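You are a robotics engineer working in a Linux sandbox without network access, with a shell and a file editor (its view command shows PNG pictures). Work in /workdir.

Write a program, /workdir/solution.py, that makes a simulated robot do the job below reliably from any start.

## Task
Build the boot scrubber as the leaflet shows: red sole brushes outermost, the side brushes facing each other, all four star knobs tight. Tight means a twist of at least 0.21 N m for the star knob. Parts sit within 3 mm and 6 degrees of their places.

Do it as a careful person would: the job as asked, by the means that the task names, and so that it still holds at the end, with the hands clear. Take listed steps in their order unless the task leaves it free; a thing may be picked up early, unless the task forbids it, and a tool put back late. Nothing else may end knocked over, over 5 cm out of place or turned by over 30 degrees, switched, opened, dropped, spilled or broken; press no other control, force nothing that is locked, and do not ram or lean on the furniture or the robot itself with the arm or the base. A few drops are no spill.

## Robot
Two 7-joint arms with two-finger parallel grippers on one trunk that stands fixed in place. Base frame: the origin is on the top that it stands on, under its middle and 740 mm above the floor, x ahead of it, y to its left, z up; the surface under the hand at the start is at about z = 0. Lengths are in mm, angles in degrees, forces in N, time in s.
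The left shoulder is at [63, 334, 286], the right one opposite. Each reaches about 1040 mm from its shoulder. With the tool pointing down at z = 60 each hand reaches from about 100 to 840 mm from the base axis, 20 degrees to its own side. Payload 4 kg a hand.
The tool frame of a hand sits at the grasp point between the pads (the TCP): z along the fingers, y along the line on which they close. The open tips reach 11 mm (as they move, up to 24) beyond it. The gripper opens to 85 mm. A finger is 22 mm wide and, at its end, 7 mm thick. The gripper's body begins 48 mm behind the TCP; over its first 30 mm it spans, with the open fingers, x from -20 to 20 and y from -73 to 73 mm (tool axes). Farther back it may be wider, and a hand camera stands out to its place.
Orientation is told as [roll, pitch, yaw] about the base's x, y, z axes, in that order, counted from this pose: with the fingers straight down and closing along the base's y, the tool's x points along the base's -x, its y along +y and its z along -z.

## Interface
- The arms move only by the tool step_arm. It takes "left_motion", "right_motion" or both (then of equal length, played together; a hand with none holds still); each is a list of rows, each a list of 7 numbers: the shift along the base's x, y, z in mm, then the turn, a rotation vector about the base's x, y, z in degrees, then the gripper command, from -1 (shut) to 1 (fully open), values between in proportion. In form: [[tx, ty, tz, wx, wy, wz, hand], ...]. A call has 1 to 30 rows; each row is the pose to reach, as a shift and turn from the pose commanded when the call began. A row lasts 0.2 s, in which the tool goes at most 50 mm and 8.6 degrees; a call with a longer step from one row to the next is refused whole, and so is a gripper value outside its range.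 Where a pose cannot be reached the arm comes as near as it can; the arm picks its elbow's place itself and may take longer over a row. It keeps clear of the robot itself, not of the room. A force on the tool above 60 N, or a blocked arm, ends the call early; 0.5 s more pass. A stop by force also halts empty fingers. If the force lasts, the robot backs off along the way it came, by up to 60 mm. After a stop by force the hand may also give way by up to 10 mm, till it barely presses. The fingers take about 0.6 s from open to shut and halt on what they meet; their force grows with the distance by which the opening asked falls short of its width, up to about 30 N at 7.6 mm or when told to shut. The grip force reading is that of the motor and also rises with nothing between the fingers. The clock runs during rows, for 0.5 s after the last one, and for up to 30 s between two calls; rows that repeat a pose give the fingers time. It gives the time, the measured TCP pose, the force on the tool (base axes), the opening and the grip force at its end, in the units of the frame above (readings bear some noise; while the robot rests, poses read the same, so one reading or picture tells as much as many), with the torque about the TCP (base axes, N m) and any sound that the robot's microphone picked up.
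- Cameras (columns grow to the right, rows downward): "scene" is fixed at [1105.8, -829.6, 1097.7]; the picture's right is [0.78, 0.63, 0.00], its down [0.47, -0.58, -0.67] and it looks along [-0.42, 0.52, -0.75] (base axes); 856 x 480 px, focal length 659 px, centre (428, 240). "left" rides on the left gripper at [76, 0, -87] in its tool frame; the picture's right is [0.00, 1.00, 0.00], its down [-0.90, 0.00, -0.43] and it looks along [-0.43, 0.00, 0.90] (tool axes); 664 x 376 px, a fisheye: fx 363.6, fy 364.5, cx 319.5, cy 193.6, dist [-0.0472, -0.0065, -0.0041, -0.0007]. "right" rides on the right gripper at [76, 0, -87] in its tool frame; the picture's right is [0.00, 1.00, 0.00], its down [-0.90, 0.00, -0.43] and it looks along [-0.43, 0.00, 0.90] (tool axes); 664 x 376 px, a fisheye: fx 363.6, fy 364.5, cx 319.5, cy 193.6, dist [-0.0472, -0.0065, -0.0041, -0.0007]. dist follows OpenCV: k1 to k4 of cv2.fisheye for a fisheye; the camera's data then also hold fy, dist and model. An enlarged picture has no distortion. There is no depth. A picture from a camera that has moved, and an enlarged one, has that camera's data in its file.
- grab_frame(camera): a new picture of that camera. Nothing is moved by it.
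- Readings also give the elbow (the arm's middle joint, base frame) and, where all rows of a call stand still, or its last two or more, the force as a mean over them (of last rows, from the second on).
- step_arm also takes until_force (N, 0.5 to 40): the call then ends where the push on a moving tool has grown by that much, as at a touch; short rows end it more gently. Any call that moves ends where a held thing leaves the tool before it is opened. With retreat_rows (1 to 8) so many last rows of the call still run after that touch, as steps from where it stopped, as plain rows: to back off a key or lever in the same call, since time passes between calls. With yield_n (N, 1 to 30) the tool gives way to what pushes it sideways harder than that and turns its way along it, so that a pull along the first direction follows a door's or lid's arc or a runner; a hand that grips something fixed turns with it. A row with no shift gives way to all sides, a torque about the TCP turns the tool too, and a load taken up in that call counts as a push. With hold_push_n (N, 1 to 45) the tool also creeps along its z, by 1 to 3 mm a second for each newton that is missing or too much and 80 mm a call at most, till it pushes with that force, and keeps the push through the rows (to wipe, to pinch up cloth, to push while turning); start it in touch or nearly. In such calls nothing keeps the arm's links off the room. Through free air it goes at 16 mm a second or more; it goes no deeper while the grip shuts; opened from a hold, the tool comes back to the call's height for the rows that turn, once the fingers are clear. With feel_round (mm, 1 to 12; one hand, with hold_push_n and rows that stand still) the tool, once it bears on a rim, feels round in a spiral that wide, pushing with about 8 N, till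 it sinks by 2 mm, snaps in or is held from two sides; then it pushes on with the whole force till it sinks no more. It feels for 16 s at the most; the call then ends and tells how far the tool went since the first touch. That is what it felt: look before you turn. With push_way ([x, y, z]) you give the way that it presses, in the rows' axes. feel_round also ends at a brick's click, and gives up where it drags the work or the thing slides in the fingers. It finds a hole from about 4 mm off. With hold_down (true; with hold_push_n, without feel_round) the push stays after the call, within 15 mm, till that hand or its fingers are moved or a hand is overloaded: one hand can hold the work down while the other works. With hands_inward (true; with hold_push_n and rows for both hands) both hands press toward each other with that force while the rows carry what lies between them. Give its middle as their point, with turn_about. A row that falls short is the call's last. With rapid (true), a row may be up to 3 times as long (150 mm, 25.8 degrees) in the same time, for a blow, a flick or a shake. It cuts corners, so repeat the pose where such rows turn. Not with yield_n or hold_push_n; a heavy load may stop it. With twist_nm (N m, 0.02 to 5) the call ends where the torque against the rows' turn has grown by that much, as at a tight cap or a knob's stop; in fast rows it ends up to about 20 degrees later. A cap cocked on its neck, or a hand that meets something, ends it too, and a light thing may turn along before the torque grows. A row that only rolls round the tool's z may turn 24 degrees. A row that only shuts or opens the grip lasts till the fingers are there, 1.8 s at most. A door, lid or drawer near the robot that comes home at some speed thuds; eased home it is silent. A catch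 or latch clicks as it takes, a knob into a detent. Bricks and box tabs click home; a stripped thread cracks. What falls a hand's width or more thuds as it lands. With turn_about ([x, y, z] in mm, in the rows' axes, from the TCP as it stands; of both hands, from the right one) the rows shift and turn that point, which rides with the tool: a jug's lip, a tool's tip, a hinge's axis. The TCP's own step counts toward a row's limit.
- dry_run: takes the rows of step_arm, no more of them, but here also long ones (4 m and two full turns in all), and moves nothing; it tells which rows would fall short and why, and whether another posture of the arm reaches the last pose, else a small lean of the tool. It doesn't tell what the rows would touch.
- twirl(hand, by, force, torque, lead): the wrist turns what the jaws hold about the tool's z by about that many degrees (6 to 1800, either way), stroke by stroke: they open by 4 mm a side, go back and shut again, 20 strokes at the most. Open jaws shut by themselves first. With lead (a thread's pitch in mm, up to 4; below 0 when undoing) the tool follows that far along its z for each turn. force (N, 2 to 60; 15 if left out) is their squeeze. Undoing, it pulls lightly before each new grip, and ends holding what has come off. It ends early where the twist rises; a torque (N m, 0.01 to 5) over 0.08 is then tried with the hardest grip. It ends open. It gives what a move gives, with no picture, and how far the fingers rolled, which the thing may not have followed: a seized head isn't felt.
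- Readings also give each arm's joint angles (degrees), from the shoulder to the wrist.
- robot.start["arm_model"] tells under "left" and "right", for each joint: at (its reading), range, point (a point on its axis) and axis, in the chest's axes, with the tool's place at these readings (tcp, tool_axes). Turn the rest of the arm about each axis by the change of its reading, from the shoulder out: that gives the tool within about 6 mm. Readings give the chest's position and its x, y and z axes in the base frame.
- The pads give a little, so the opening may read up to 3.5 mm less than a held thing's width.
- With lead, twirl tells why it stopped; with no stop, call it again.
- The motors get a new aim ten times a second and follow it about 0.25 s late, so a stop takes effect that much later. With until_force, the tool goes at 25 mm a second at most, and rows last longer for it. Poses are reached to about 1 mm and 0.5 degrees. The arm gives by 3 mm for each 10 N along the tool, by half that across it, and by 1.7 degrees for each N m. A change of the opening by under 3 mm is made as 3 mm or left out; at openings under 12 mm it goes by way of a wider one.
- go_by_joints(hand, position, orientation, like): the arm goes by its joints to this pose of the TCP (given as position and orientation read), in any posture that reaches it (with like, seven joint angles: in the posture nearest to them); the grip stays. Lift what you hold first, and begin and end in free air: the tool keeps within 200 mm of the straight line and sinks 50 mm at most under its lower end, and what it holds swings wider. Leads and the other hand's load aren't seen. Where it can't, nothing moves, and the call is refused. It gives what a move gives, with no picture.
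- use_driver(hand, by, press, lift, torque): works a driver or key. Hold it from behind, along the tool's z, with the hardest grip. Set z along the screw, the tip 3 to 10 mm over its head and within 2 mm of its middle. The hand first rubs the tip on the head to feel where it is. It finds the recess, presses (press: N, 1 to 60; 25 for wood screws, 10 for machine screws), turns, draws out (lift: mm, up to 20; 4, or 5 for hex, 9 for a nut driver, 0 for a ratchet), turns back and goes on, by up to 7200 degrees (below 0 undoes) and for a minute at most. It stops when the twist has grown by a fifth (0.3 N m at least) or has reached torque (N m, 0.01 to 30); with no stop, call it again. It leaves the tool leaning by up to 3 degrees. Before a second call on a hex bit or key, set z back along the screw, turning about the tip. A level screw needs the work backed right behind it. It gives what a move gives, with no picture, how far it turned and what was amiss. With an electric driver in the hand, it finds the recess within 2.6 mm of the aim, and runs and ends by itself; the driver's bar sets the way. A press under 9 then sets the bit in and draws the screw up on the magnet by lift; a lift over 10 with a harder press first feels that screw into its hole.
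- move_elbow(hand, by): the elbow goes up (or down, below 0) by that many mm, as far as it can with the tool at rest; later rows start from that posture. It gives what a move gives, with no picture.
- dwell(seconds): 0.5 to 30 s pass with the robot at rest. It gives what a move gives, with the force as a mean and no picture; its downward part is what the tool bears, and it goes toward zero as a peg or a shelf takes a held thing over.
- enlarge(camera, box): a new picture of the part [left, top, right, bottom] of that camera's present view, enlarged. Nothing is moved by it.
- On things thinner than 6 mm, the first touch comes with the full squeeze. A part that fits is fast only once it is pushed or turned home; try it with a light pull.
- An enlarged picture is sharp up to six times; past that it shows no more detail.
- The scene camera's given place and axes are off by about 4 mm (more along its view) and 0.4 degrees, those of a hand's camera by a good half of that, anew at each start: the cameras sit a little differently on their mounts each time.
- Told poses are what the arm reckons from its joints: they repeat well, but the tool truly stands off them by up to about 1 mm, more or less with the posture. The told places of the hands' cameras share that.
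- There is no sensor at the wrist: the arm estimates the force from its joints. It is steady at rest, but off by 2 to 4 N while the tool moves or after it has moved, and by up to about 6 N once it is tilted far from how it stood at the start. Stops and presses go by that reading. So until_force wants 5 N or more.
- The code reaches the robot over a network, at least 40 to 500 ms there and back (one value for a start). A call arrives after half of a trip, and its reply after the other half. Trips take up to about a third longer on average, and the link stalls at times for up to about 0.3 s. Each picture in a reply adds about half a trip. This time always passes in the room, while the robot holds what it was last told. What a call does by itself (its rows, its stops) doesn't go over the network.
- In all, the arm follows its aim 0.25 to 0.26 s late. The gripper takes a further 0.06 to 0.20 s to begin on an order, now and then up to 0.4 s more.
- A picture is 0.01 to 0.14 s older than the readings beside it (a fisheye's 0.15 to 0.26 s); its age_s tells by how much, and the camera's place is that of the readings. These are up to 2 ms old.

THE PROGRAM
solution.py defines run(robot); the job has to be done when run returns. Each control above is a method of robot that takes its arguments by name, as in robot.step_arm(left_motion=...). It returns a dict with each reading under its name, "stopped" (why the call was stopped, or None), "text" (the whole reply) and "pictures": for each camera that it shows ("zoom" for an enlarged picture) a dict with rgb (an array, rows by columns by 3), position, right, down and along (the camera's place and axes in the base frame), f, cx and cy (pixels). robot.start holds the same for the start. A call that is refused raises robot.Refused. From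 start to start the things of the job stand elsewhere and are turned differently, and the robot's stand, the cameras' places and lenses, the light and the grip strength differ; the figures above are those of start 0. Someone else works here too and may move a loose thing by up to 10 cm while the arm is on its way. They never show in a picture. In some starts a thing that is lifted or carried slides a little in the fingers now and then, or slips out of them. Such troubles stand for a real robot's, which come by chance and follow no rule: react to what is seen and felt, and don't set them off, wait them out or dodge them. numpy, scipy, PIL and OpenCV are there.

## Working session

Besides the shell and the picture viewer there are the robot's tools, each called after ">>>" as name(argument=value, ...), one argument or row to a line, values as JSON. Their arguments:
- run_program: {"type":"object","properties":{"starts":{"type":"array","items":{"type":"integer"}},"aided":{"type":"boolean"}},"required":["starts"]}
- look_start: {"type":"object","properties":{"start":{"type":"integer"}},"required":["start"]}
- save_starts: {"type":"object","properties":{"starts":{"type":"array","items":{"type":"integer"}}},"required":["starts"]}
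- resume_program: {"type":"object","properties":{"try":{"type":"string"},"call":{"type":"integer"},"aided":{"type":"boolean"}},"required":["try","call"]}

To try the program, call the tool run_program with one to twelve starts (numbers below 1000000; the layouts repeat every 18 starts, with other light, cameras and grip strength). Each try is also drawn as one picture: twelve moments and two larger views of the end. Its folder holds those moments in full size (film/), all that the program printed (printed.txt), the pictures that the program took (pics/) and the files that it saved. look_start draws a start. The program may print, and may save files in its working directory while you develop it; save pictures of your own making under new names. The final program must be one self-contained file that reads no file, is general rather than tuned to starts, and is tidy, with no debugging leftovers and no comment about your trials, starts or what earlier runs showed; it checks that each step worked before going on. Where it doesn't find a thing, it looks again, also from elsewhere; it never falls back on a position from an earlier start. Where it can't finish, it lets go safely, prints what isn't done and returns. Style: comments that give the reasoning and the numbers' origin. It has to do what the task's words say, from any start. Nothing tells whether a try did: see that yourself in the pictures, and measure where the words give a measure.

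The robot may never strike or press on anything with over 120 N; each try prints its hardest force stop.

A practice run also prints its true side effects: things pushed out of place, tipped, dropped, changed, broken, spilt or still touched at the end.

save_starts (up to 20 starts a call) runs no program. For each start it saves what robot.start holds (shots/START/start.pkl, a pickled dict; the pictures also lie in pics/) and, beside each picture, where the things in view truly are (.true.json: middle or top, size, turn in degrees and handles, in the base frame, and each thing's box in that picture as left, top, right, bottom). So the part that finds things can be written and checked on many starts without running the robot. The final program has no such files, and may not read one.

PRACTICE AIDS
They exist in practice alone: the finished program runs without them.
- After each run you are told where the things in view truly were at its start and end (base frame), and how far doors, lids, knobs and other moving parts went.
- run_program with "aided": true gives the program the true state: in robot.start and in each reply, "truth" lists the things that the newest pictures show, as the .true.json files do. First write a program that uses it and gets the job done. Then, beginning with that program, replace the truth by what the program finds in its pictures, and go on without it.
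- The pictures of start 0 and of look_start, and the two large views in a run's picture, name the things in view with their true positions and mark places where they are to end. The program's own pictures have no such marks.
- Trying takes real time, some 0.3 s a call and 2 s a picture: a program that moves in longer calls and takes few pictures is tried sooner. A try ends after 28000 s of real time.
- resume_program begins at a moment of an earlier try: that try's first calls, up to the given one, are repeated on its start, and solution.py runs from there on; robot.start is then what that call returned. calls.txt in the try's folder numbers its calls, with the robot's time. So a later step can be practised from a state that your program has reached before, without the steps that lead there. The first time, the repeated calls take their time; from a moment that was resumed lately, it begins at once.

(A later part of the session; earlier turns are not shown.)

```bash
cd /workdir; cat src/c_arm.py; sed -n 60,265p src/b_vision.py
```

```text
# ---------------------------------------------------------------------------------- moving

class Arm:
    """One arm with its gripper and its camera."""

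    def __init__(self, robot, name):
        self.robot, self.name = robot, name
        self.side = 1 if name == 'left' else -1
        self.shoulder = np.array([60.0, 330.0 * self.side, 286.0])
        self.home = tool(420, 470 * self.side, 300, 180)
        # The position readings stand up to 1.5 mm off the places told with the pictures. All is
        # reckoned as the pictures have it, so that offset is taken off the readings.
        self.offset = np.subtract(robot.start[name + '_position'],
                                  (told_camera(robot.start['pictures'][name]) @ inv(CAMERA))[:3, 3])
        self.read(robot.start)
        self.aim = self.pose  # the commanded pose, from which a call's rows count
        self.correction = np.eye(4)  # from the camera's told pose to its true one
        self.command = 1.0

    def read(self, reply):
        roll, pitch, yaw = reply[self.name + '_orientation']
        self.pose = pose(*(reply[self.name + '_position'] - self.offset), yaw, pitch, roll) @ DOWN
        self.opening = reply[self.name + '_width']
        self.roll = reply[self.name + '_joint angles'][6]
        self.elbow_height = reply[self.name + '_elbow'][2]

    def call(self, control, aim=None, **arguments):
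        """Runs a control that moves the arm and that should leave it commanded to aim."""
        try:
            reply = getattr(self.robot, control)(**arguments)
        except self.robot.Refused as refusal:
            raise Trouble(f'{control} was refused: {refusal}')
        self.read(reply)
        # No reading tells the commanded pose. The tool ends some 0.3 mm off it by chance, so a
        # small difference is believed only in part; a larger one is the arm giving to a push.
        if aim is None or reply['stopped']:
            self.aim = self.pose
        else:
            off = steps_of(inv(aim) @ self.pose)
            self.aim = aim @ motion(0.3 * off * (np.abs(off).max() < 2.5))
        return reply

    def bearing(self, T):
        """The direction from the shoulder to T."""
        return np.degrees(np.arctan2(*(T[1::-1, 3] - self.shoulder[1::-1])))

    def stretch(self, T):
        """The distance from the shoulder to the wrist."""
        return np.linalg.norm(apply(T, WRIST) - self.shoulder)

    def slope(self, T):
        """How steeply the upper arm rises with the tool at T and the elbow at its highest."""
        stretch = self.stretch(T)
        bend = (UPPER_ARM ** 2 + stretch ** 2 - FOREARM ** 2) / (2 * UPPER_ARM * stretch)
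        rise = (apply(T, WRIST) - self.shoulder)[2] / stretch
        return np.degrees(np.arcsin(rise) + np.arccos(np.clip(bend, -1, 1)))

    def reaches(self, T, spare=0.0):
        """The links and the elbow's range bound the stretch; the last joint's range of 175
        degrees either way bounds the heading. The way there comes from above. With the wrist 20
        degrees inward, the upper arm (55 mm in radius) passes over the leaflet, whose top is only
        30 mm under the shoulder and may stand 100 mm from it; that takes a slope of 17 degrees."""
        stretches = self.stretch(T), self.stretch(raised(T, CARRY - T[2, 3]))
        inward = -self.side * self.bearing(T @ pose(*WRIST))
        return 265 + spare < min(stretches) and max(stretches) < 724 - spare \
            and abs(heading(T) - 180 - self.bearing(T)) < 160 - spare \
            and (inward < 20 - spare / 2 or self.slope(T) > 19 + spare / 2)

    def within_reach(self, T):
        """T, shifted on its level toward or away from the shoulder as far as needed."""
        way = pose(yaw=self.bearing(T))[:2, 0]
        for _ in range(100):
            if 290 < self.stretch(T) < 710:
                break
            T = pose(*way * (5 if self.stretch(T) < 500 else -5)) @ T
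        return T

    def unfold(self):
        """Swings the hand from its start, next to the last joint's limit, to mid range."""
        self.move(pose(450, 380 * self.side, 380) @ pose(*-self.pose[:3, 3]) @ self.pose)
        elbow_up = [-20.0, 40.0, 0.0, 85.0, 0.0, 50.0, 20.0]
        self.call('go_by_joints', self.home, hand=self.name, position=self.home[:3, 3].tolist(),
                  orientation=[0, 0, 180], like=elbow_up)

    def follow(self, start, poses, **options):
        rows = [[*(T[:3, 3] - start[:3, 3]), *steps_of(T @ inv(start))[3:], self.command] for T in poses]
        options[self.name + '_motion'] = np.round(rows, 3).tolist()
        return self.call('step_arm', poses[-1], **options)['stopped']

    def path(self, *goals, stride=40.0):
        """The commanded pose and, from it, one pose a row straight to each goal in turn."""
        # Large turns keep away from heading 0, where the last joint's range ends. After turning
        # a knob the hand may stand past it; that joint's angle (mirrored for the arms) tells.
        rough = 180 + self.bearing(self.aim) - self.side * self.roll
        path, now = [self.aim], rough + wrapped(heading(self.aim) - rough)
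        for goal in goals:
            turn = heading(goal) - now
            turn = wrapped(turn) if abs(wrapped(turn)) < 30 else turn
            path += between(path[-1], goal, turn, stride)
            now += turn
        return path

    def move(self, *goals, stride=40.0, rest=1, **options):
        """Goes straight to each goal in turn. Returns why it was stopped, or None."""
        path = self.path(*goals, stride=stride)
        path += path[-1:] * rest
        for first in range(0, len(path) - 1, 21):  # 21 rows turn by less than half a turn
            stopped = self.follow(path[first], path[first + 1:first + 22], **options)
            if stopped:
                return stopped
        return None

    def go(self, *goals, **options):
        """A move through free air, which has to arrive. After a contact the commanded pose may
        lie some millimetres off the tool's; that shows at the move's end and is then made good."""
        for path in (goals, goals[-1:]):
            stopped = self.move(*path, **options)
            short = np.linalg.norm(self.pose[:3, 3] - goals[-1][:3, 3])
            if stopped or short < 2:
                break
            self.aim = self.pose
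        if stopped or short > 4:
            raise Trouble(f'the {self.name} hand ended {short:.0f} mm short ({stopped})')

    def feel(self, goal, stride, force):
        """Goes straight down or up. Returns whether a touch stopped it or holds it back."""
        if self.move(goal, stride=stride, until_force=force):
            self.aim = raised(goal, self.pose[2, 3] - goal[2, 3])
        return abs(self.pose[2, 3] - goal[2, 3]) > 3

    def lift(self):
        """Lifts by feel. The parts weigh under 3 N, so what resists is fast and is let go."""
        stopped = self.move(raised(self.aim, 20), stride=5, rest=0, until_force=15)
        if stopped:
            self.grip(self.opening + 8)
            raise Trouble(f'the {self.name} hand could not lift ({stopped})')

    def rise(self, stride=20.0):
        self.go(raised(self.aim, max(10.0, CARRY - self.aim[2, 3])), stride=stride, rest=0)

    def travel(self, goal, height=CARRY, **options):
        """Up, across and down. With the TCP at CARRY, a held part's underside clears the studs.
        The elbow sinks as the hand turns, so it is lifted after each quarter turn (11 rows)."""
        way = self.path(*(raised(T, max(0.0, height - T[2, 3])) for T in (self.aim, goal)))
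        for first in range(1, len(way), 11):
            self.go(*way[first:first + 11], rest=0)
            self.lift_elbow()
        self.go(goal, **options)

    def lift_elbow(self):
        """Keeps the upper arm off the leaflet. At a slope of 45 degrees it is far from it."""
        sine = min(np.sin(np.radians(self.slope(self.pose))) - 0.05, np.sin(np.radians(45)))
        if self.elbow_height < self.shoulder[2] + UPPER_ARM * sine:
            self.call('move_elbow', self.aim, hand=self.name, by=400)  # as far as it goes

    def park(self):
        if np.linalg.norm(self.pose[:3, 3] - self.home[:3, 3]) > 10:
            self.travel(self.home, rest=0)

    def set_opening(self, opening):
        """Sets the opening that the next move asks for."""
        self.command = float(np.clip(2 * opening / FULL_OPEN - 1, -1, 1))

    def grip(self, opening):
        self.set_opening(opening)
        self.move(rest=2)

    def press(self, force, turn, rows):
        """Pushes along the fingers while it turns clockwise, as seen from above."""
        steps = [[0, 0, 0, 0, 0, -turn * (k + 1) / rows, self.command] for k in range(rows)]
        return self.call('step_arm', hold_push_n=force, **{self.name + '_motion': steps})

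    def aimed_at(self, point, distance, like):
        """The tool pose, turned as like, whose camera has the point straight ahead."""
        camera = like @ CAMERA
        return self.within_reach(pose(*(point - apply(camera, [0, 0, distance]))) @ like)

    def look(self):
        """The middle of the fisheye's view, 67 degrees square, without distortion."""
        shot = self.robot.enlarge(camera=self.name, box=[132, 0, 508, 376])['pictures']['zoom']
        told = told_camera(shot) @ inv(CAMERA)
        self.offset += 0.2 * (self.pose - told)[:3, 3].clip(-1, 1)  # a mean, as readings are noisy
        self.pose = told
        return Picture(shot, self.correction, placed(self.pose, finger_boxes(self.opening), 1.5))


def between(start, goal, turn, stride):
    """Poses on the straight way, at most stride and 8 degrees apart, with that turn about the
    vertical."""
    shift = goal[:3, 3] - start[:3, 3]
    rest = steps_of(inv(pose(yaw=turn) @ start) @ goal) * [0, 0, 0, 1, 1, 1]
    count = int(np.ceil(max(np.linalg.norm(shift) / stride, (abs(turn) + np.linalg.norm(rest)) / 8) - 0.001))
    poses = [pose(yaw=turn * k / count) @ start @ motion(rest * k / count) for k in range(1, count + 1)]
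    for k, T in enumerate(poses, 1):
        T[:3, 3] = start[:3, 3] + shift * k / count
    return poses
def edge_hits(picture, T, edges, reach):
    """For each model point in view, the best edge within reach (mm) across the outline.

    Returns the model's rows, the pixels found, the normals in the picture and the weights.
    """
    points = apply(T, edges[:, :3])
    seen = picture.shows(points)
    edges, points = edges[seen], points[seen]
    if not len(edges):
        return edges, np.zeros((0, 2)), np.zeros((0, 2)), np.zeros(0)
    at = picture.project(points)
    along = picture.project(points + np.cross([0, 0, 1], edges[:, 3:6]) @ T[:3, :3].T) - at
    out = picture.project(points + edges[:, 3:6] @ T[:3, :3].T) - at
    normal = along[:, ::-1] * [1, -1] / np.linalg.norm(along, axis=1)[:, None]
    normal *= np.sign(np.sum(normal * out, 1))[:, None]
    span = max(2.5, reach * np.median(np.linalg.norm(along, axis=1)))
    offsets = np.arange(-np.ceil(span) - 1, np.ceil(span) + 1.1, 0.5)
    profile = picture.sample(at[:, None] + offsets[:, None] * normal[:, None])
    change = profile[:, :-4] - profile[:, 4:]  # inside less outside, 2 pixels apart
    offsets = offsets[2:-2]
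    strength = np.linalg.norm(change, axis=2)
    strength[edges[:, 6:7] * change[..., 0] < 0] = 0  # red tells wood and steel from tray and plate
    peak = np.zeros_like(strength, bool)
    peak[:, 1:-1] = (strength[:, 1:-1] >= strength[:, :-2]) & (strength[:, 1:-1] > strength[:, 2:])
    # The root and the window keep a strong edge nearby from outbidding a fair one at the place.
    k = np.argmax(peak * np.sqrt(strength) * np.exp(-(offsets / span) ** 2), 1)
    k, rows = k.clip(1, len(offsets) - 2), np.arange(len(edges))
    before, best, after = (strength[rows, k + d] for d in (-1, 0, 1))
    shift = offsets[k] + (0.25 * (after - before) / (2 * best - before - after + 1e-6)).clip(-1, 1)
    contrast = best / (profile[rows, k + 2].max(1) + 30)
    weight = edges[:, 7] * peak[rows, k] * np.clip((contrast - 0.04) / 0.08, 0, 1)
    return edges, at + shift[:, None] * normal, normal, weight


def misses(picture, T, hits, camera=None):
    edges, found, normal, _ = hits
    return np.sum((picture.project(apply(T, edges[:, :3]), camera) - found) * normal, 1)


def solve(residuals, x, spread, weight, scale):
    """Gauss-Newton on pixel residuals; those beyond scale fade, and x is held to 0 by spread."""
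    for _ in range(4):
        r = residuals(x)
        J = np.array([(residuals(x + 0.01 * unit) - r) / 0.01 for unit in np.eye(len(x))]).T
        w = weight / (1 + (r / scale) ** 2) ** 2
        prior = 1 / np.square(spread)
        x = x - np.linalg.solve(J.T @ (J * w[:, None]) + np.diag(prior), J.T @ (w * r) + prior * x)
    return x


def agreement(picture, T, edges):
    """The share of the model's points in view that lie on an edge, and the share in view.

    A bar's long sides still match when it is shifted along them, so its ends and holes are
    counted apart, and the lower share holds.
    """
    hits = rows, _, _, weight = edge_hits(picture, T, edges, 0.6)
    ends = np.abs(rows[:, 4]) < 1
    if ends.sum() < 5:
        return 0.0, 0.0
    size = picture.f / np.linalg.norm(T[:3, 3] - picture.camera[:3, 3])  # pixels for each mm
    miss, sign = misses(picture, T, hits), rows[:, 6]
    glare = np.clip(weight @ (miss * sign) / (weight @ sign ** 2 + 1), -1, 1)
    good = weight * (np.abs(miss - glare * sign) < max(0.9, 0.35 * size))
    return min(good.sum() / rows[:, 7].sum(), good[ends].sum() / rows[ends, 7].sum()), \
        len(rows) / len(edges)


def fit(picture, guess, edges, spread, reach=4.0):
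    """Moves the model onto the picture's edges; spread tells how sure the guess is, by axis.
    The seventh unknown is the glare, by which all that is bright grows, up to about a pixel."""
    x = np.zeros(7)
    size = picture.f / np.linalg.norm(guess[:3, 3] - picture.camera[:3, 3])
    for span in (reach, 0.6 * reach, 0.3 * reach, 0.8, 0.6):
        hits = edge_hits(picture, guess @ motion(x), edges, span)
        x = solve(lambda x: misses(picture, guess @ motion(x), hits) + x[6] * hits[0][:, 6], x,
                  (*spread, 0.3), hits[3], max(0.8, 0.7 * span * size))
    return guess @ motion(x)


def best_fit(picture, guesses, edges, spread):
    """The best of the fits from several guesses, with its agreement; the first wins near ties.
    The first guess itself takes part, since a fit may stray to other edges."""
    fits = [fit(picture, guess, edges, spread, 3.0) for guess in guesses] + guesses[:1]
    quality = np.array([agreement(picture, T, edges)[0] for T in fits])
    best = np.argmax(quality + 0.05 * (np.arange(len(fits)) == 0))
    return fits[best], quality[best]


def matches(picture, kind, z, count):
    """Rough poses for a part with its underside at z: where its outline best meets the edges
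    of the picture, redrawn as a plan of that height."""
    cell = 1.0 if kind.round else 2.0 if kind is PLATE else 1.5
    h, w = picture.image.shape[:2]
    corners = picture.on_level([(0, 0), (w, 0), (0, h), (w, h)], z + kind.top)[:, :2]
    low = np.maximum(corners.min(0), [100, -800])  # the top within the arms' reach
    high = np.minimum(corners.max(0), [950, 800])
    xs, ys = (np.arange(a, b, cell) for a, b in zip(low, high))
    plan = np.stack(np.meshgrid(xs, ys, [z + kind.top], indexing='ij'), -1)[:, :, 0]
    image = cv2.GaussianBlur(picture.sample(picture.project(plan)), (0, 0), 0.7)
    slope = (np.gradient(image, axis=0) + 1j * np.gradient(image, axis=1)) \
        / (image.max(2, keepdims=True) + 30) * picture.shows(plan)[..., None]
    signed = slope[..., 0] / np.hypot(np.abs(slope[..., 0]), 0.04)
    unsigned = np.sum(slope ** 2, 2) / (np.sum(np.abs(slope) ** 2, 2) + 0.04 ** 2)
    shape = [cv2.getOptimalDFTSize(n + int(kind.high[0] / cell)) for n in signed.shape]
    spectra = [np.fft.fft2(a.astype(np.complex64), shape) for a in (signed, unsigned)]
    # In a bar's plan its long sides count least: any two parallel lines would match them.
    weight = np.where((np.abs(kind.edges[:, 4]) == 1) & (kind is not PLATE), 0.5, 1.0)
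    turn = np.degrees(2.5 * cell / kind.high[0])  # the step that moves its ends by 2.5 cells
    best, best_yaw = np.full(signed.shape, -np.inf), np.zeros(signed.shape)
    for yaw in np.arange(0, min(kind.period, 180) or 1, min(turn, 10)):
        R = pose(yaw=yaw)[:2, :2]
        i, j = np.round(kind.edges[:, :2] @ R.T / cell).astype(int).T
        normal = (kind.edges[:, 3:5] @ R.T) @ [1, 1j]
        sign, total = kind.edges[:, 6], 0
        for spectrum, values in zip(spectra, (-sign * normal, (sign == 0) * normal ** 2)):
            if np.any(values):
                template = np.zeros(shape, np.complex64)
                np.add.at(template, (i, j), values * weight)
                total = total + spectrum * np.conj(np.fft.fft2(template))
        score = np.fft.ifft2(total).real[:len(xs), :len(ys)]
        best_yaw[score > best] = yaw
        best = np.maximum(best, score)
    found = []
    for _ in range(count):
        i, j = np.unravel_index(np.argmax(best), best.shape)
        found.append(pose(xs[i], ys[j], z, best_yaw[i, j]))
        offset = (plan[..., :2] - [xs[i], ys[j]]) @ found[-1][:2, :2]
        best[(np.abs(offset[..., 0]) < max(15, 0.5 * kind.high[0])) & (np.abs(offset[..., 1]) < 15)] = -np.inf
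    return found


def looks_like(picture, kind, T):
    """Whether the colours on a fitted outline are those of the part. Ratios count most, since
    exposure varies. Lamp and camera tint what is grey to 0.8 to 1.45 times as much red as blue,
    and a knob that mirrors the lamp reaches a brightness of 170."""
    def colour(xs, ys, z=kind.top, statistic=np.median):
        colours = picture.patch(T, xs, ys, z)
        return statistic(colours, 0) + 1 if len(colours) > 20 else np.full(3, np.nan)

    half_x, half_y = (0.5 if kind is KNOB else 0.6) * kind.boxes[0][1, :2]
    r, g, b = colour((-half_x, half_x), (-half_y, half_y))
    if kind is PLATE:
        return g > 0.98 * r and g > 1.08 * b
    if kind in (RED, BLACK):
        r, g, b = colour((-60, 60), (-7, 7), 28, np.mean)
        wood = np.nanmax([colour((80, 87), (-10, 10)), colour((-87, -80), (-10, 10)), [1] * 3], 0)
        is_red = r / g > 1.3 * wood[0] / wood[1]
        return wood[0] > wood[2] and g < 0.6 * wood[1] and is_red == (kind is RED)
    if kind is SIDE:
        return r > 1.15 * b
    if kind is SCRAPER:  # a bright strip on its own, unlike the leaflet's margin
        beside = max(colour((-50, 50), ys)[2] for ys in ((5, 9), (-9, -5)))
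        return r < 1.5 * b and not beside > 0.8 * b
    is_steel = 0.75 * b < r < 1.4 * b and g > 100
    if kind is CLAMP:
        return is_steel
    if kind is FALLEN:  # its face is even, unlike a row of brush ends
        return is_steel and colour((-58, 58), (-17, 17), statistic=np.min)[1] > 0.55 * g
    grain = colour((-half_x, half_x), (-half_y, half_y), statistic=np.std)[0]  # bristles have much
    return max(r, g, b) < 195 and 0.6 * b < r < 1.8 * b and (kind is SLEEVE or grain < 9 + 0.04 * r)


def bristles_to_plus_y(picture, T):
    """Turns a side brush's frame so that its bristles, the streaky side, point to +y."""
    def streaks(side):
        points = apply(T, [[[x, side * y, 30] for x in np.arange(-60, 60, 0.5)] for y in (24, 32, 40)])
        change = np.abs(np.diff(picture.sample(picture.project(points))[..., 0]))
        seen = picture.shows(points)[:, 1:]
        return np.median(change[seen]) if seen.sum() > 50 else 0.0
    return T if streaks(1) > streaks(-1) else T @ pose(yaw=180)


def detect(picture, kind, level):
    """The poses of the parts of this kind that lie at about that height, the clearest first."""
    # A long part tells its height by its size, and one with holes or a wide face also its tilt.
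    tilt = {SCRAPER: (0.1, 0.1), FALLEN: (10, 5)}.get(kind, (0.1, 3))
    spread = (10, 10, 2, 0.1, 0.1, 10) if kind.round else (10, 10, 8, *tilt, 5)
    rolls = (0, -25, 25) if kind is FALLEN else (0,)  # it may lean on a rim or on the tray's clips
    found = []
    for guess, roll in product(matches(picture, kind, level, 10), rolls):
        T = fit(picture, guess @ pose(roll=roll), kind.edges, spread, 2.0 if kind.round else 4.0)
        quality, share = agreement(picture, T, kind.edges)
        if share > 0.5 and quality > kind.quality and looks_like(picture, kind, T):
            if kind.round:  # its chamfer makes it look larger in some lights, so the level holds
                top = picture.project(apply(T, [[0, 0, kind.top]]))
                T = pose(*picture.on_level(top, level + kind.top)[0, :2], level, heading(T))
            found.append((quality, bristles_to_plus_y(picture, T) if kind is SIDE else T))
    return distinct([T for _, T in sorted(found, key=lambda pair: -pair[0])])


def distinct(poses):
    """Of poses that must mean the same part, the first."""
    return [T for k, T in enumerate(poses) if all(apart(T, other) > 18 for other in poses[:k])]


def calibrated(views, plate):
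    """The error of a camera's mount, and the plate's pose, that explain all these views."""
    def residuals(x):
        return np.concatenate([misses(picture, plate @ pose(*x[6:8], 0, x[8]), hits,
                                      picture.told @ motion(x[:6])) for picture, hits in views])
    weight = np.concatenate([hits[3] for _, hits in views])
    x = np.zeros(9)
    for scale in (30.0, 5.0, 1.0):
        x = solve(residuals, x, (3, 3, 5, 0.4, 0.4, 0.4, 30, 30, 5), weight, scale)
    return motion(x[:6]), plate @ pose(*x[6:8], 0, x[8]), np.median(np.abs(residuals(x)))
```

>>> run_program(
  starts=[156,158,160,163,165,166,168,173,175,177,179,180],
)

```text
start 156: the program ran to its end; ended at 1929 s after 794 calls; force stops 0; side effects: none; picture: runs/053_start156/film.png
truly, at the start (base frame, mm): scrubber plate middle [524.0, -17.0, 53.0], turned 90.0 degrees; red sole brush middle [541.0, -292.0, 24.0], turned 91.0 degrees; black sole brush middle [599.0, -291.0, 24.0], turned 91.0 degrees; black sole brush middle [425.0, -293.0, 24.0], turned 91.0 degrees; red sole brush middle [483.0, -293.0, 24.0], turned 91.0 degrees; scraper bar middle [369.0, -297.0, 27.0], turned 91.0 degrees; clamp bar middle [610.0, 292.0, 17.0], turned 94.0 degrees; side brush middle [480.0, 282.0, 23.0], turned 94.0 degrees; scraper bar middle [329.0, -298.0, 27.0], turned 91.0 degrees; clamp bar middle [556.0, 288.0, 17.0], turned 94.0 degrees; side brush middle [381.0, 274.0, 23.0], turned 94.0 degrees; spacer sleeve middle [594.0, -441.0, 20.0], turned 91.0 degrees; spacer sleeve middle [524.0, -442.0, 20.0], turned 91.0 degrees; spacer sleeve middle [454.0, -443.0, 20.0], turned 91.0 degrees; spacer sleeve middle [384.0, -444.0, 20.0], turned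 91.0 degrees; star knob middle [588.0, 449.0, 14.0], turned 94.0 degrees
truly, at the end (base frame, mm): scrubber plate middle [524.0, -17.0, 53.0], turned 90.0 degrees; red sole brush middle [593.0, -16.0, 28.0], turned 90.0 degrees; black sole brush middle [500.0, -16.0, 28.0], turned 90.0 degrees; black sole brush middle [546.0, -16.0, 28.0], turned 90.0 degrees; red sole brush middle [454.0, -16.0, 28.0], turned 90.0 degrees; scraper bar middle [400.0, -17.0, 31.0], turned 90.0 degrees; clamp bar middle [523.0, 76.0, 27.0], turned 180.0 degrees; side brush middle [524.0, -93.0, 79.0], turned 0.0 degrees; scraper bar middle [647.0, -16.0, 31.0], turned 90.0 degrees; clamp bar middle [524.0, -110.0, 27.0], turned 180.0 degrees; side brush middle [523.0, 60.0, 79.0], turned -180.0 degrees; spacer sleeve middle [623.0, -109.0, 46.0], turned 23.0 degrees; spacer sleeve middle [423.0, 77.0, 46.0], turned 50.0 degrees; spacer sleeve middle [624.0, 76.0, 46.0], turned 37.0 degrees; spacer sleeve middle [424.0, -110.0, 46.0], turned 33.0 degrees; star knob middle [624.0, -110.0, 106.0], turned 123.0 degrees
The boot scrubber is built.

start 158: the program ran to its end; ended at 1975 s after 832 calls; force stops 0; side effects: none; picture: runs/053_start158/film.png
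truly, at the start (base frame, mm): scrubber plate middle [504.0, 50.0, 53.0], turned 89.0 degrees; red sole brush middle [555.0, -255.0, 24.0], turned 92.0 degrees; black sole brush middle [613.0, -253.0, 24.0], turned 92.0 degrees; black sole brush middle [439.0, -259.0, 24.0], turned 92.0 degrees; red sole brush middle [497.0, -257.0, 24.0], turned 92.0 degrees; scraper bar middle [383.0, -264.0, 27.0], turned 92.0 degrees; clamp bar middle [612.0, 329.0, 17.0], turned 90.0 degrees; side brush middle [482.0, 329.0, 23.0], turned 90.0 degrees; scraper bar middle [343.0, -266.0, 27.0], turned 92.0 degrees; clamp bar middle [558.0, 329.0, 17.0], turned 90.0 degrees; side brush middle [382.0, 329.0, 23.0], turned 90.0 degrees; spacer sleeve middle [612.0, -403.0, 20.0], turned 92.0 degrees; spacer sleeve middle [542.0, -405.0, 20.0], turned 92.0 degrees; spacer sleeve middle [472.0, -408.0, 20.0], turned 92.0 degrees; spacer sleeve middle [402.0, -411.0, 20.0], turned 92.0 degrees; star knob middle [602.0, 487.0, 14.0], turned 90.0 degrees
truly, at the end (base frame, mm): scrubber plate middle [504.0, 50.0, 53.0], turned 89.0 degrees; red sole brush middle [435.0, 52.0, 28.0], turned 89.0 degrees; black sole brush middle [482.0, 50.0, 28.0], turned 89.0 degrees; black sole brush middle [527.0, 49.0, 28.0], turned 89.0 degrees; red sole brush middle [573.0, 49.0, 28.0], turned 89.0 degrees; scraper bar middle [382.0, 52.0, 31.0], turned 89.0 degrees; clamp bar middle [507.0, 142.0, 27.0], turned 179.0 degrees; side brush middle [502.0, -27.0, 79.0], turned -1.0 degrees; scraper bar middle [628.0, 48.0, 31.0], turned 89.0 degrees; clamp bar middle [504.0, -44.0, 27.0], turned 179.0 degrees; side brush middle [506.0, 127.0, 79.0], turned 179.0 degrees; spacer sleeve middle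 [606.0, 140.0, 46.0], turned 46.0 degrees; spacer sleeve middle [407.0, 144.0, 46.0], turned 58.0 degrees; spacer sleeve middle [602.0, -45.0, 46.0], turned 33.0 degrees; spacer sleeve middle [403.0, -42.0, 46.0], turned 45.0 degrees; star knob middle [606.0, 141.0, 106.0], turned -165.0 degrees
The boot scrubber is built.

start 160: the program ran to its end; ended at 1785 s after 778 calls; force stops 0; side effects: none; picture: runs/053_start160/film.png
truly, at the start (base frame, mm): scrubber plate middle [513.0, -9.0, 53.0], turned 85.0 degrees; red sole brush middle [561.0, -311.0, 24.0], turned 87.0 degrees; black sole brush middle [619.0, -314.0, 24.0], turned 87.0 degrees; black sole brush middle [445.0, -305.0, 24.0], turned 87.0 degrees; red sole brush middle [503.0, -308.0, 24.0], turned 87.0 degrees; scraper bar middle [389.0, -305.0, 27.0], turned 87.0 degrees; clamp bar middle [616.0, 265.0, 17.0], turned 91.0 degrees; side brush middle [486.0, 262.0, 23.0], turned 91.0 degrees; scraper bar middle [349.0, -303.0, 27.0], turned 87.0 degrees; clamp bar middle [562.0, 264.0, 17.0], turned 91.0 degrees; side brush middle [386.0, 261.0, 23.0], turned 91.0 degrees; spacer sleeve middle [604.0, -464.0, 20.0], turned 87.0 degrees; spacer sleeve middle [534.0, -460.0, 20.0], turned 87.0 degrees; spacer sleeve middle [464.0, -456.0, 20.0], turned 87.0 degrees; spacer sleeve middle [394.0, -453.0, 20.0], turned 87.0 degrees; star knob middle [603.0, 422.0, 14.0], turned 91.0 degrees
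truly, at the end (base frame, mm): scrubber plate middle [513.0, -9.0, 53.0], turned 85.0 degrees; red sole brush middle [444.0, -2.0, 28.0], turned 85.0 degrees; black sole brush middle [491.0, -7.0, 28.0], turned 85.0 degrees; black sole brush middle [536.0, -10.0, 28.0], turned 85.0 degrees; red sole brush middle [582.0, -15.0, 28.0], turned 85.0 degrees; scraper bar middle [391.0, 3.0, 31.0], turned 85.0 degrees; clamp bar middle [521.0, 84.0, 27.0], turned 175.0 degrees; side brush middle [520.0, 68.0, 79.0], turned 175.0 degrees; scraper bar middle [636.0, -20.0, 31.0], turned 85.0 degrees; clamp bar middle [506.0, -102.0, 27.0], turned 175.0 degrees; side brush middle [507.0, -85.0, 79.0], turned -5.0 degrees; spacer sleeve middle [620.0, 75.0, 46.0], turned 38.0 degrees; spacer sleeve middle [421.0, 93.0, 46.0], turned 52.0 degrees; spacer sleeve middle [604.0, -110.0, 46.0], turned 26.0 degrees; spacer sleeve middle [405.0, -93.0, 46.0], turned 52.0 degrees; star knob middle [405.0, -93.0, 106.0], turned -89.0 degrees
The boot scrubber is built.

start 163: the program ran to its end; ended at 1752 s after 750 calls; force stops 0; side effects: none; picture: runs/053_start163/film.png
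truly, at the start (base frame, mm): scrubber plate middle [496.0, -4.0, 53.0], turned 92.0 degrees; red sole brush middle [539.0, -279.0, 24.0], turned 89.0 degrees; black sole brush middle [597.0, -280.0, 24.0], turned 89.0 degrees; black sole brush middle [423.0, -278.0, 24.0], turned 89.0 degrees; red sole brush middle [481.0, -279.0, 24.0], turned 89.0 degrees; scraper bar middle [367.0, -280.0, 27.0], turned 89.0 degrees; clamp bar middle [608.0, 260.0, 17.0], turned 90.0 degrees; side brush middle [478.0, 260.0, 23.0], turned 90.0 degrees; scraper bar middle [327.0, -280.0, 27.0], turned 89.0 degrees; clamp bar middle [554.0, 260.0, 17.0], turned 90.0 degrees; side brush middle [378.0, 260.0, 23.0], turned 90.0 degrees; spacer sleeve middle [588.0, -430.0, 20.0], turned 89.0 degrees; spacer sleeve middle [518.0, -429.0, 20.0], turned 89.0 degrees; spacer sleeve middle [448.0, -428.0, 20.0], turned 89.0 degrees; spacer sleeve middle [378.0, -427.0, 20.0], turned 89.0 degrees; star knob middle [598.0, 418.0, 14.0], turned 90.0 degrees
truly, at the end (base frame, mm): scrubber plate middle [496.0, -4.0, 53.0], turned 92.0 degrees; red sole brush middle [426.0, -6.0, 28.0], turned 92.0 degrees; black sole brush middle [473.0, -4.0, 28.0], turned 92.0 degrees; black sole brush middle [519.0, -3.0, 28.0], turned 92.0 degrees; red sole brush middle [564.0, -2.0, 28.0], turned 92.0 degrees; scraper bar middle [619.0, -1.0, 31.0], turned 92.0 degrees; clamp bar middle [492.0, 88.0, 27.0], turned -178.0 degrees; side brush middle [499.0, -81.0, 79.0], turned 2.0 degrees; scraper bar middle [373.0, -7.0, 31.0], turned 92.0 degrees; clamp bar middle [500.0, -97.0, 27.0], turned -178.0 degrees; side brush middle [493.0, 72.0, 79.0], turned -178.0 degrees; spacer sleeve middle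 [593.0, 91.0, 46.0], turned 17.0 degrees; spacer sleeve middle [392.0, 85.0, 46.0], turned 47.0 degrees; spacer sleeve middle [599.0, -93.0, 46.0], turned 20.0 degrees; spacer sleeve middle [399.0, -101.0, 46.0], turned 31.0 degrees; star knob middle [599.0, -94.0, 106.0], turned -135.0 degrees
The boot scrubber is built.

start 165: the program ran to its end; ended at 2209 s after 1007 calls; force stops 0; side effects: none; picture: runs/053_start165/film.png
truly, at the start (base frame, mm): scrubber plate middle [570.0, 40.0, 53.0], turned 91.0 degrees; red sole brush middle [607.0, -259.0, 24.0], turned 89.0 degrees; black sole brush middle [665.0, -260.0, 24.0], turned 89.0 degrees; black sole brush middle [491.0, -257.0, 24.0], turned 89.0 degrees; red sole brush middle [549.0, -258.0, 24.0], turned 89.0 degrees; scraper bar middle [435.0, -259.0, 27.0], turned 89.0 degrees; clamp bar middle [670.0, 336.0, 17.0], turned 91.0 degrees; side brush middle [540.0, 334.0, 23.0], turned 91.0 degrees; scraper bar middle [395.0, -258.0, 27.0], turned 89.0 degrees; clamp bar middle [616.0, 335.0, 17.0], turned 91.0 degrees; side brush middle [440.0, 333.0, 23.0], turned 91.0 degrees; spacer sleeve middle [655.0, -410.0, 20.0], turned 89.0 degrees; spacer sleeve middle [585.0, -409.0, 20.0], turned 89.0 degrees; spacer sleeve middle [515.0, -407.0, 20.0], turned 89.0 degrees; spacer sleeve middle [445.0, -406.0, 20.0], turned 89.0 degrees; star knob middle [657.0, 494.0, 14.0], turned 91.0 degrees
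truly, at the end (base frame, mm): scrubber plate middle [570.0, 40.0, 53.0], turned 91.0 degrees; red sole brush middle [502.0, 40.0, 28.0], turned 91.0 degrees; black sole brush middle [547.0, 40.0, 28.0], turned 90.0 degrees; black sole brush middle [593.0, 40.0, 28.0], turned 91.0 degrees; red sole brush middle [639.0, 41.0, 28.0], turned 90.0 degrees; scraper bar middle [447.0, 38.0, 31.0], turned 91.0 degrees; clamp bar middle [568.0, 133.0, 27.0], turned -179.0 degrees; side brush middle [570.0, -37.0, 79.0], turned 1.0 degrees; scraper bar middle [693.0, 41.0, 31.0], turned 91.0 degrees; clamp bar middle [572.0, -54.0, 27.0], turned -180.0 degrees; side brush middle [569.0, 117.0, 79.0], turned -179.0 degrees; spacer sleeve middle [668.0, 134.0, 46.0], turned 34.0 degrees; spacer sleeve middle [468.0, 132.0, 46.0], turned 45.0 degrees; spacer sleeve middle [671.0, -53.0, 46.0], turned -3.0 degrees; spacer sleeve middle [471.0, -54.0, 46.0], turned 31.0 degrees; star knob middle [471.0, -54.0, 106.0], turned -79.0 degrees
Part 6 of 18: the scraper bar has slid in the fingers.
Part 6 of 18: the scraper bar doesn't go in.
Part 6 of 18: the scraper bar doesn't go in.
The boot scrubber is built.

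start 166: the program ran to its end; ended at 1742 s after 770 calls; force stops 0; side effects: none; picture: runs/053_start166/film.png
truly, at the start (base frame, mm): scrubber plate middle [491.0, -10.0, 53.0], turned 95.0 degrees; red sole brush middle [541.0, -283.0, 24.0], turned 91.0 degrees; black sole brush middle [599.0, -282.0, 24.0], turned 91.0 degrees; black sole brush middle [425.0, -285.0, 24.0], turned 91.0 degrees; red sole brush middle [483.0, -284.0, 24.0], turned 91.0 degrees; scraper bar middle [369.0, -289.0, 27.0], turned 91.0 degrees; clamp bar middle [618.0, 275.0, 17.0], turned 90.0 degrees; side brush middle [488.0, 274.0, 23.0], turned 90.0 degrees; scraper bar middle [329.0, -290.0, 27.0], turned 91.0 degrees; clamp bar middle [564.0, 274.0, 17.0], turned 90.0 degrees; side brush middle [388.0, 273.0, 23.0], turned 90.0 degrees; spacer sleeve middle [594.0, -432.0, 20.0], turned 91.0 degrees; spacer sleeve middle [524.0, -434.0, 20.0], turned 91.0 degrees; spacer sleeve middle [454.0, -435.0, 20.0], turned 91.0 degrees; spacer sleeve middle [384.0, -436.0, 20.0], turned 91.0 degrees; star knob middle [606.0, 432.0, 14.0], turned 90.0 degrees
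truly, at the end (base frame, mm): scrubber plate middle [491.0, -10.0, 53.0], turned 95.0 degrees; red sole brush middle [560.0, -4.0, 28.0], turned 95.0 degrees; black sole brush middle [468.0, -12.0, 28.0], turned 95.0 degrees; black sole brush middle [514.0, -8.0, 28.0], turned 95.0 degrees; red sole brush middle [422.0, -16.0, 28.0], turned 95.0 degrees; scraper bar middle [613.0, 0.0, 31.0], turned 95.0 degrees; clamp bar middle [482.0, 82.0, 27.0], turned -175.0 degrees; side brush middle [484.0, 66.0, 79.0], turned -175.0 degrees; scraper bar middle [368.0, -21.0, 31.0], turned 95.0 degrees; clamp bar middle [499.0, -103.0, 27.0], turned -175.0 degrees; side brush middle [496.0, -87.0, 79.0], turned 5.0 degrees; spacer sleeve middle [582.0, 91.0, 46.0], turned 30.0 degrees; spacer sleeve middle [383.0, 74.0, 46.0], turned 44.0 degrees; spacer sleeve middle [598.0, -94.0, 46.0], turned 18.0 degrees; spacer sleeve middle [399.0, -112.0, 46.0], turned 27.0 degrees; star knob middle [399.0, -112.0, 106.0], turned -112.0 degrees
The boot scrubber is built.

start 168: the program ran to its end; ended at 1485 s after 639 calls; force stops 0; side effects: none; picture: runs/053_start168/film.png
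truly, at the start (base frame, mm): scrubber plate middle [465.0, -6.0, 53.0], turned 86.0 degrees; red sole brush middle [552.0, -284.0, 24.0], turned 94.0 degrees; black sole brush middle [609.0, -280.0, 24.0], turned 94.0 degrees; black sole brush middle [436.0, -291.0, 24.0], turned 94.0 degrees; red sole brush middle [494.0, -287.0, 24.0], turned 94.0 degrees; scraper bar middle [380.0, -298.0, 27.0], turned 94.0 degrees; clamp bar middle [614.0, 263.0, 17.0], turned 88.0 degrees; side brush middle [484.0, 267.0, 23.0], turned 88.0 degrees; scraper bar middle [340.0, -301.0, 27.0], turned 94.0 degrees; clamp bar middle [560.0, 265.0, 17.0], turned 88.0 degrees; side brush middle [384.0, 270.0, 23.0], turned 88.0 degrees; spacer sleeve middle [612.0, -430.0, 20.0], turned 94.0 degrees; spacer sleeve middle [542.0, -435.0, 20.0], turned 94.0 degrees; spacer sleeve middle [473.0, -439.0, 20.0], turned 94.0 degrees; spacer sleeve middle [403.0, -444.0, 20.0], turned 94.0 degrees; star knob middle [609.0, 421.0, 14.0], turned 88.0 degrees
truly, at the end (base frame, mm): scrubber plate middle [465.0, -6.0, 53.0], turned 86.0 degrees; red sole brush middle [552.0, -284.0, 24.0], turned 94.0 degrees; black sole brush middle [467.0, -178.0, 38.0], turned 80.0 degrees; black sole brush middle [488.0, -8.0, 28.0], turned 86.0 degrees; red sole brush middle [535.0, -11.0, 28.0], turned 86.0 degrees; scraper bar middle [380.0, -298.0, 27.0], turned 94.0 degrees; clamp bar middle [614.0, 263.0, 17.0], turned 88.0 degrees; side brush middle [484.0, 267.0, 23.0], turned 88.0 degrees; scraper bar middle [340.0, -301.0, 27.0], turned 94.0 degrees; clamp bar middle [560.0, 265.0, 17.0], turned 88.0 degrees; side brush middle [384.0, 270.0, 23.0], turned 88.0 degrees; spacer sleeve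 middle [612.0, -430.0, 20.0], turned 94.0 degrees; spacer sleeve middle [542.0, -435.0, 20.0], turned 94.0 degrees; spacer sleeve middle [473.0, -439.0, 20.0], turned 94.0 degrees; spacer sleeve middle [403.0, -444.0, 20.0], turned 94.0 degrees; star knob middle [609.0, 421.0, 14.0], turned 88.0 degrees
Part 3 of 18: the right hand ended 96 mm short (stopped in row 9 (right hand): the held thing left the tool; the commanded pose is now the measured one).
Part 3 of 18: no black sole brush is to be had.
Part 3 of 18: no black sole brush is to be had.
Part 3 of 18: no black sole brush is to be had.
Part 3 of 18: no black sole brush is to be had.
Part 3 of 18: no black sole brush is to be had.
Part 3 of 18: no black sole brush is to be had.
Part 3 of 18: no black sole brush is to be had.
Part 3 of 18: no black sole brush is to be had.
Part 3 of 18: no black sole brush is to be had.
Stopped: the black sole brush couldn't be fitted.
Not done: black sole brush, red sole brush, scraper bar, scraper bar, clamp bar, clamp bar, spacer sleeve, spacer sleeve, spacer sleeve, spacer sleeve, side brush, side brush, star knob, star knob, star knob, star knob.

start 173: the program ran to its end; ended at 1926 s after 825 calls; force stops 0; side effects: none; picture: runs/053_start173/film.png
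truly, at the start (base frame, mm): scrubber plate middle [513.0, 34.0, 53.0], turned 92.0 degrees; red sole brush middle [558.0, -238.0, 24.0], turned 90.0 degrees; black sole brush middle [616.0, -238.0, 24.0], turned 90.0 degrees; black sole brush middle [442.0, -238.0, 24.0], turned 90.0 degrees; red sole brush middle [500.0, -238.0, 24.0], turned 90.0 degrees; scraper bar middle [386.0, -241.0, 27.0], turned 90.0 degrees; clamp bar middle [620.0, 324.0, 17.0], turned 91.0 degrees; side brush middle [490.0, 322.0, 23.0], turned 91.0 degrees; scraper bar middle [346.0, -241.0, 27.0], turned 90.0 degrees; clamp bar middle [566.0, 323.0, 17.0], turned 91.0 degrees; side brush middle [390.0, 320.0, 23.0], turned 91.0 degrees; spacer sleeve middle [609.0, -388.0, 20.0], turned 90.0 degrees; spacer sleeve middle [539.0, -388.0, 20.0], turned 90.0 degrees; spacer sleeve middle [469.0, -388.0, 20.0], turned 90.0 degrees; spacer sleeve middle [399.0, -388.0, 20.0], turned 90.0 degrees; star knob middle [607.0, 482.0, 14.0], turned 91.0 degrees
truly, at the end (base frame, mm): scrubber plate middle [513.0, 34.0, 53.0], turned 92.0 degrees; red sole brush middle [582.0, 36.0, 28.0], turned 91.0 degrees; black sole brush middle [491.0, 33.0, 28.0], turned 92.0 degrees; black sole brush middle [536.0, 35.0, 28.0], turned 92.0 degrees; red sole brush middle [444.0, 32.0, 28.0], turned 92.0 degrees; scraper bar middle [390.0, 30.0, 31.0], turned 92.0 degrees; clamp bar middle [511.0, 126.0, 27.0], turned -178.0 degrees; side brush middle [511.0, 110.0, 79.0], turned -178.0 degrees; scraper bar middle [636.0, 38.0, 31.0], turned 92.0 degrees; clamp bar middle [517.0, -59.0, 27.0], turned -179.0 degrees; side brush middle [515.0, -43.0, 79.0], turned 2.0 degrees; spacer sleeve middle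 [610.0, 130.0, 46.0], turned 37.0 degrees; spacer sleeve middle [410.0, 124.0, 46.0], turned 48.0 degrees; spacer sleeve middle [616.0, -56.0, 46.0], turned 24.0 degrees; spacer sleeve middle [416.0, -63.0, 46.0], turned 35.0 degrees; star knob middle [610.0, 130.0, 106.0], turned -80.0 degrees
The boot scrubber is built.

start 175: the program ran to its end; ended at 2142 s after 922 calls; force stops 0; side effects: none; picture: runs/053_start175/film.png
truly, at the start (base frame, mm): scrubber plate middle [570.0, -53.0, 53.0], turned 89.0 degrees; red sole brush middle [615.0, -317.0, 24.0], turned 91.0 degrees; black sole brush middle [673.0, -315.0, 24.0], turned 91.0 degrees; black sole brush middle [499.0, -320.0, 24.0], turned 91.0 degrees; red sole brush middle [557.0, -318.0, 24.0], turned 91.0 degrees; scraper bar middle [443.0, -324.0, 27.0], turned 91.0 degrees; clamp bar middle [674.0, 239.0, 17.0], turned 93.0 degrees; side brush middle [545.0, 232.0, 23.0], turned 93.0 degrees; scraper bar middle [403.0, -325.0, 27.0], turned 91.0 degrees; clamp bar middle [621.0, 236.0, 17.0], turned 93.0 degrees; side brush middle [445.0, 227.0, 23.0], turned 93.0 degrees; spacer sleeve middle [670.0, -465.0, 20.0], turned 91.0 degrees; spacer sleeve middle [600.0, -467.0, 20.0], turned 91.0 degrees; spacer sleeve middle [530.0, -469.0, 20.0], turned 91.0 degrees; spacer sleeve middle [460.0, -471.0, 20.0], turned 91.0 degrees; star knob middle [656.0, 396.0, 14.0], turned 93.0 degrees
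truly, at the end (base frame, mm): scrubber plate middle [570.0, -53.0, 53.0], turned 89.0 degrees; red sole brush middle [500.0, -51.0, 28.0], turned 89.0 degrees; black sole brush middle [546.0, -52.0, 28.0], turned 89.0 degrees; black sole brush middle [592.0, -53.0, 28.0], turned 89.0 degrees; red sole brush middle [638.0, -54.0, 28.0], turned 89.0 degrees; scraper bar middle [447.0, -52.0, 31.0], turned 89.0 degrees; clamp bar middle [571.0, 40.0, 27.0], turned 179.0 degrees; side brush middle [569.0, -129.0, 79.0], turned -1.0 degrees; scraper bar middle [693.0, -55.0, 31.0], turned 89.0 degrees; clamp bar middle [569.0, -146.0, 27.0], turned 179.0 degrees; side brush middle [570.0, 24.0, 79.0], turned 179.0 degrees; spacer sleeve middle [469.0, -144.0, 46.0], turned 27.0 degrees; spacer sleeve middle [669.0, -147.0, 46.0], turned 21.0 degrees; spacer sleeve middle [470.0, 42.0, 46.0], turned 45.0 degrees; spacer sleeve middle [671.0, 39.0, 46.0], turned 36.0 degrees; star knob middle [668.0, -147.0, 106.0], turned 145.0 degrees
Part 6 of 18: the scraper bar has slid in the fingers.
Part 14 of 18: the side brush has slid in the fingers.
Part 17 of 18: the right hand ended 282 mm short (stopped in row 4 (right hand): the held thing left the tool; the commanded pose is now the measured one).
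The boot scrubber is built.

start 177: the program ran to its end; ended at 1985 s after 796 calls; force stops 0; side effects: none; picture: runs/053_start177/film.png
truly, at the start (base frame, mm): scrubber plate middle [559.0, -12.0, 53.0], turned 88.0 degrees; red sole brush middle [592.0, -285.0, 24.0], turned 87.0 degrees; black sole brush middle [650.0, -288.0, 24.0], turned 87.0 degrees; black sole brush middle [476.0, -280.0, 24.0], turned 87.0 degrees; red sole brush middle [534.0, -282.0, 24.0], turned 87.0 degrees; scraper bar middle [420.0, -280.0, 27.0], turned 87.0 degrees; clamp bar middle [658.0, 260.0, 17.0], turned 90.0 degrees; side brush middle [528.0, 260.0, 23.0], turned 90.0 degrees; scraper bar middle [380.0, -278.0, 27.0], turned 87.0 degrees; clamp bar middle [604.0, 260.0, 17.0], turned 90.0 degrees; side brush middle [428.0, 260.0, 23.0], turned 90.0 degrees; spacer sleeve middle [636.0, -437.0, 20.0], turned 87.0 degrees; spacer sleeve middle [566.0, -434.0, 20.0], turned 87.0 degrees; spacer sleeve middle [496.0, -431.0, 20.0], turned 87.0 degrees; spacer sleeve middle [426.0, -428.0, 20.0], turned 87.0 degrees; star knob middle [648.0, 418.0, 14.0], turned 90.0 degrees
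truly, at the end (base frame, mm): scrubber plate middle [559.0, -12.0, 53.0], turned 88.0 degrees; red sole brush middle [490.0, -10.0, 28.0], turned 88.0 degrees; black sole brush middle [582.0, -13.0, 28.0], turned 88.0 degrees; black sole brush middle [536.0, -11.0, 28.0], turned 88.0 degrees; red sole brush middle [628.0, -14.0, 28.0], turned 88.0 degrees; scraper bar middle [682.0, -16.0, 31.0], turned 88.0 degrees; clamp bar middle [562.0, 80.0, 27.0], turned 178.0 degrees; side brush middle [557.0, -89.0, 79.0], turned -2.0 degrees; scraper bar middle [437.0, -8.0, 31.0], turned 88.0 degrees; clamp bar middle [557.0, -106.0, 27.0], turned 178.0 degrees; side brush middle [562.0, 64.0, 79.0], turned 178.0 degrees; spacer sleeve middle [662.0, 77.0, 46.0], turned 33.0 degrees; spacer sleeve middle [462.0, 84.0, 46.0], turned 44.0 degrees; spacer sleeve middle [657.0, -108.0, 46.0], turned 19.0 degrees; spacer sleeve middle [457.0, -102.0, 46.0], turned 28.0 degrees; star knob middle [456.0, -102.0, 106.0], turned -102.0 degrees
The boot scrubber is built.

start 179: the program ran to its end; ended at 1927 s after 797 calls; force stops 0; side effects: none; picture: runs/053_start179/film.png
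truly, at the start (base frame, mm): scrubber plate middle [576.0, -8.0, 53.0], turned 86.0 degrees; red sole brush middle [653.0, -287.0, 24.0], turned 90.0 degrees; black sole brush middle [711.0, -287.0, 24.0], turned 90.0 degrees; black sole brush middle [537.0, -288.0, 24.0], turned 90.0 degrees; red sole brush middle [595.0, -288.0, 24.0], turned 90.0 degrees; scraper bar middle [481.0, -292.0, 27.0], turned 90.0 degrees; clamp bar middle [719.0, 274.0, 17.0], turned 92.0 degrees; side brush middle [589.0, 269.0, 23.0], turned 92.0 degrees; scraper bar middle [441.0, -292.0, 27.0], turned 90.0 degrees; clamp bar middle [665.0, 272.0, 17.0], turned 92.0 degrees; side brush middle [489.0, 265.0, 23.0], turned 92.0 degrees; spacer sleeve middle [705.0, -437.0, 20.0], turned 90.0 degrees; spacer sleeve middle [635.0, -437.0, 20.0], turned 90.0 degrees; spacer sleeve middle [565.0, -438.0, 20.0], turned 90.0 degrees; spacer sleeve middle [495.0, -439.0, 20.0], turned 90.0 degrees; star knob middle [702.0, 432.0, 14.0], turned 92.0 degrees
truly, at the end (base frame, mm): scrubber plate middle [576.0, -8.0, 53.0], turned 86.0 degrees; red sole brush middle [507.0, -3.0, 28.0], turned 86.0 degrees; black sole brush middle [553.0, -6.0, 28.0], turned 86.0 degrees; black sole brush middle [598.0, -10.0, 28.0], turned 86.0 degrees; red sole brush middle [644.0, -12.0, 28.0], turned 86.0 degrees; scraper bar middle [453.0, 1.0, 31.0], turned 86.0 degrees; clamp bar middle [570.0, -101.0, 27.0], turned 176.0 degrees; side brush middle [571.0, -85.0, 79.0], turned -4.0 degrees; scraper bar middle [698.0, -17.0, 31.0], turned 86.0 degrees; clamp bar middle [582.0, 84.0, 27.0], turned 176.0 degrees; side brush middle [581.0, 69.0, 79.0], turned 176.0 degrees; spacer sleeve middle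 [482.0, 91.0, 46.0], turned 51.0 degrees; spacer sleeve middle [682.0, 78.0, 46.0], turned 39.0 degrees; spacer sleeve middle [670.0, -108.0, 46.0], turned 25.0 degrees; spacer sleeve middle [470.0, -95.0, 46.0], turned 37.0 degrees; star knob middle [669.0, -108.0, 106.0], turned 152.0 degrees
The boot scrubber is built.

start 180: the program ran to its end; ended at 1905 s after 845 calls; force stops 0; side effects: none; picture: runs/053_start180/film.png
truly, at the start (base frame, mm): scrubber plate middle [537.0, -66.0, 53.0], turned 91.0 degrees; red sole brush middle [588.0, -330.0, 24.0], turned 91.0 degrees; black sole brush middle [646.0, -329.0, 24.0], turned 91.0 degrees; black sole brush middle [472.0, -331.0, 24.0], turned 91.0 degrees; red sole brush middle [530.0, -331.0, 24.0], turned 91.0 degrees; scraper bar middle [417.0, -335.0, 27.0], turned 91.0 degrees; clamp bar middle [658.0, 210.0, 17.0], turned 90.0 degrees; side brush middle [528.0, 210.0, 23.0], turned 90.0 degrees; scraper bar middle [377.0, -335.0, 27.0], turned 91.0 degrees; clamp bar middle [604.0, 210.0, 17.0], turned 90.0 degrees; side brush middle [428.0, 210.0, 23.0], turned 90.0 degrees; spacer sleeve middle [641.0, -479.0, 20.0], turned 91.0 degrees; spacer sleeve middle [571.0, -480.0, 20.0], turned 91.0 degrees; spacer sleeve middle [501.0, -481.0, 20.0], turned 91.0 degrees; spacer sleeve middle [431.0, -482.0, 20.0], turned 91.0 degrees; star knob middle [648.0, 368.0, 14.0], turned 90.0 degrees
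truly, at the end (base frame, mm): scrubber plate middle [537.0, -66.0, 53.0], turned 91.0 degrees; red sole brush middle [469.0, -67.0, 28.0], turned 91.0 degrees; black sole brush middle [515.0, -67.0, 28.0], turned 91.0 degrees; black sole brush middle [561.0, -66.0, 28.0], turned 91.0 degrees; red sole brush middle [606.0, -65.0, 28.0], turned 91.0 degrees; scraper bar middle [415.0, -67.0, 31.0], turned 91.0 degrees; clamp bar middle [539.0, -160.0, 27.0], turned -179.0 degrees; side brush middle [539.0, -143.0, 79.0], turned 1.0 degrees; scraper bar middle [661.0, -66.0, 31.0], turned 91.0 degrees; clamp bar middle [535.0, 26.0, 27.0], turned -179.0 degrees; side brush middle [537.0, 10.0, 79.0], turned -179.0 degrees; spacer sleeve middle [636.0, 27.0, 46.0], turned 32.0 degrees; spacer sleeve middle [436.0, 26.0, 46.0], turned 43.0 degrees; spacer sleeve middle [639.0, -158.0, 46.0], turned 18.0 degrees; spacer sleeve middle [439.0, -161.0, 46.0], turned 24.0 degrees; star knob middle [636.0, 28.0, 106.0], turned -173.0 degrees
Part 7 of 18: the clamp bar has slid in the fingers.
The boot scrubber is built.
```

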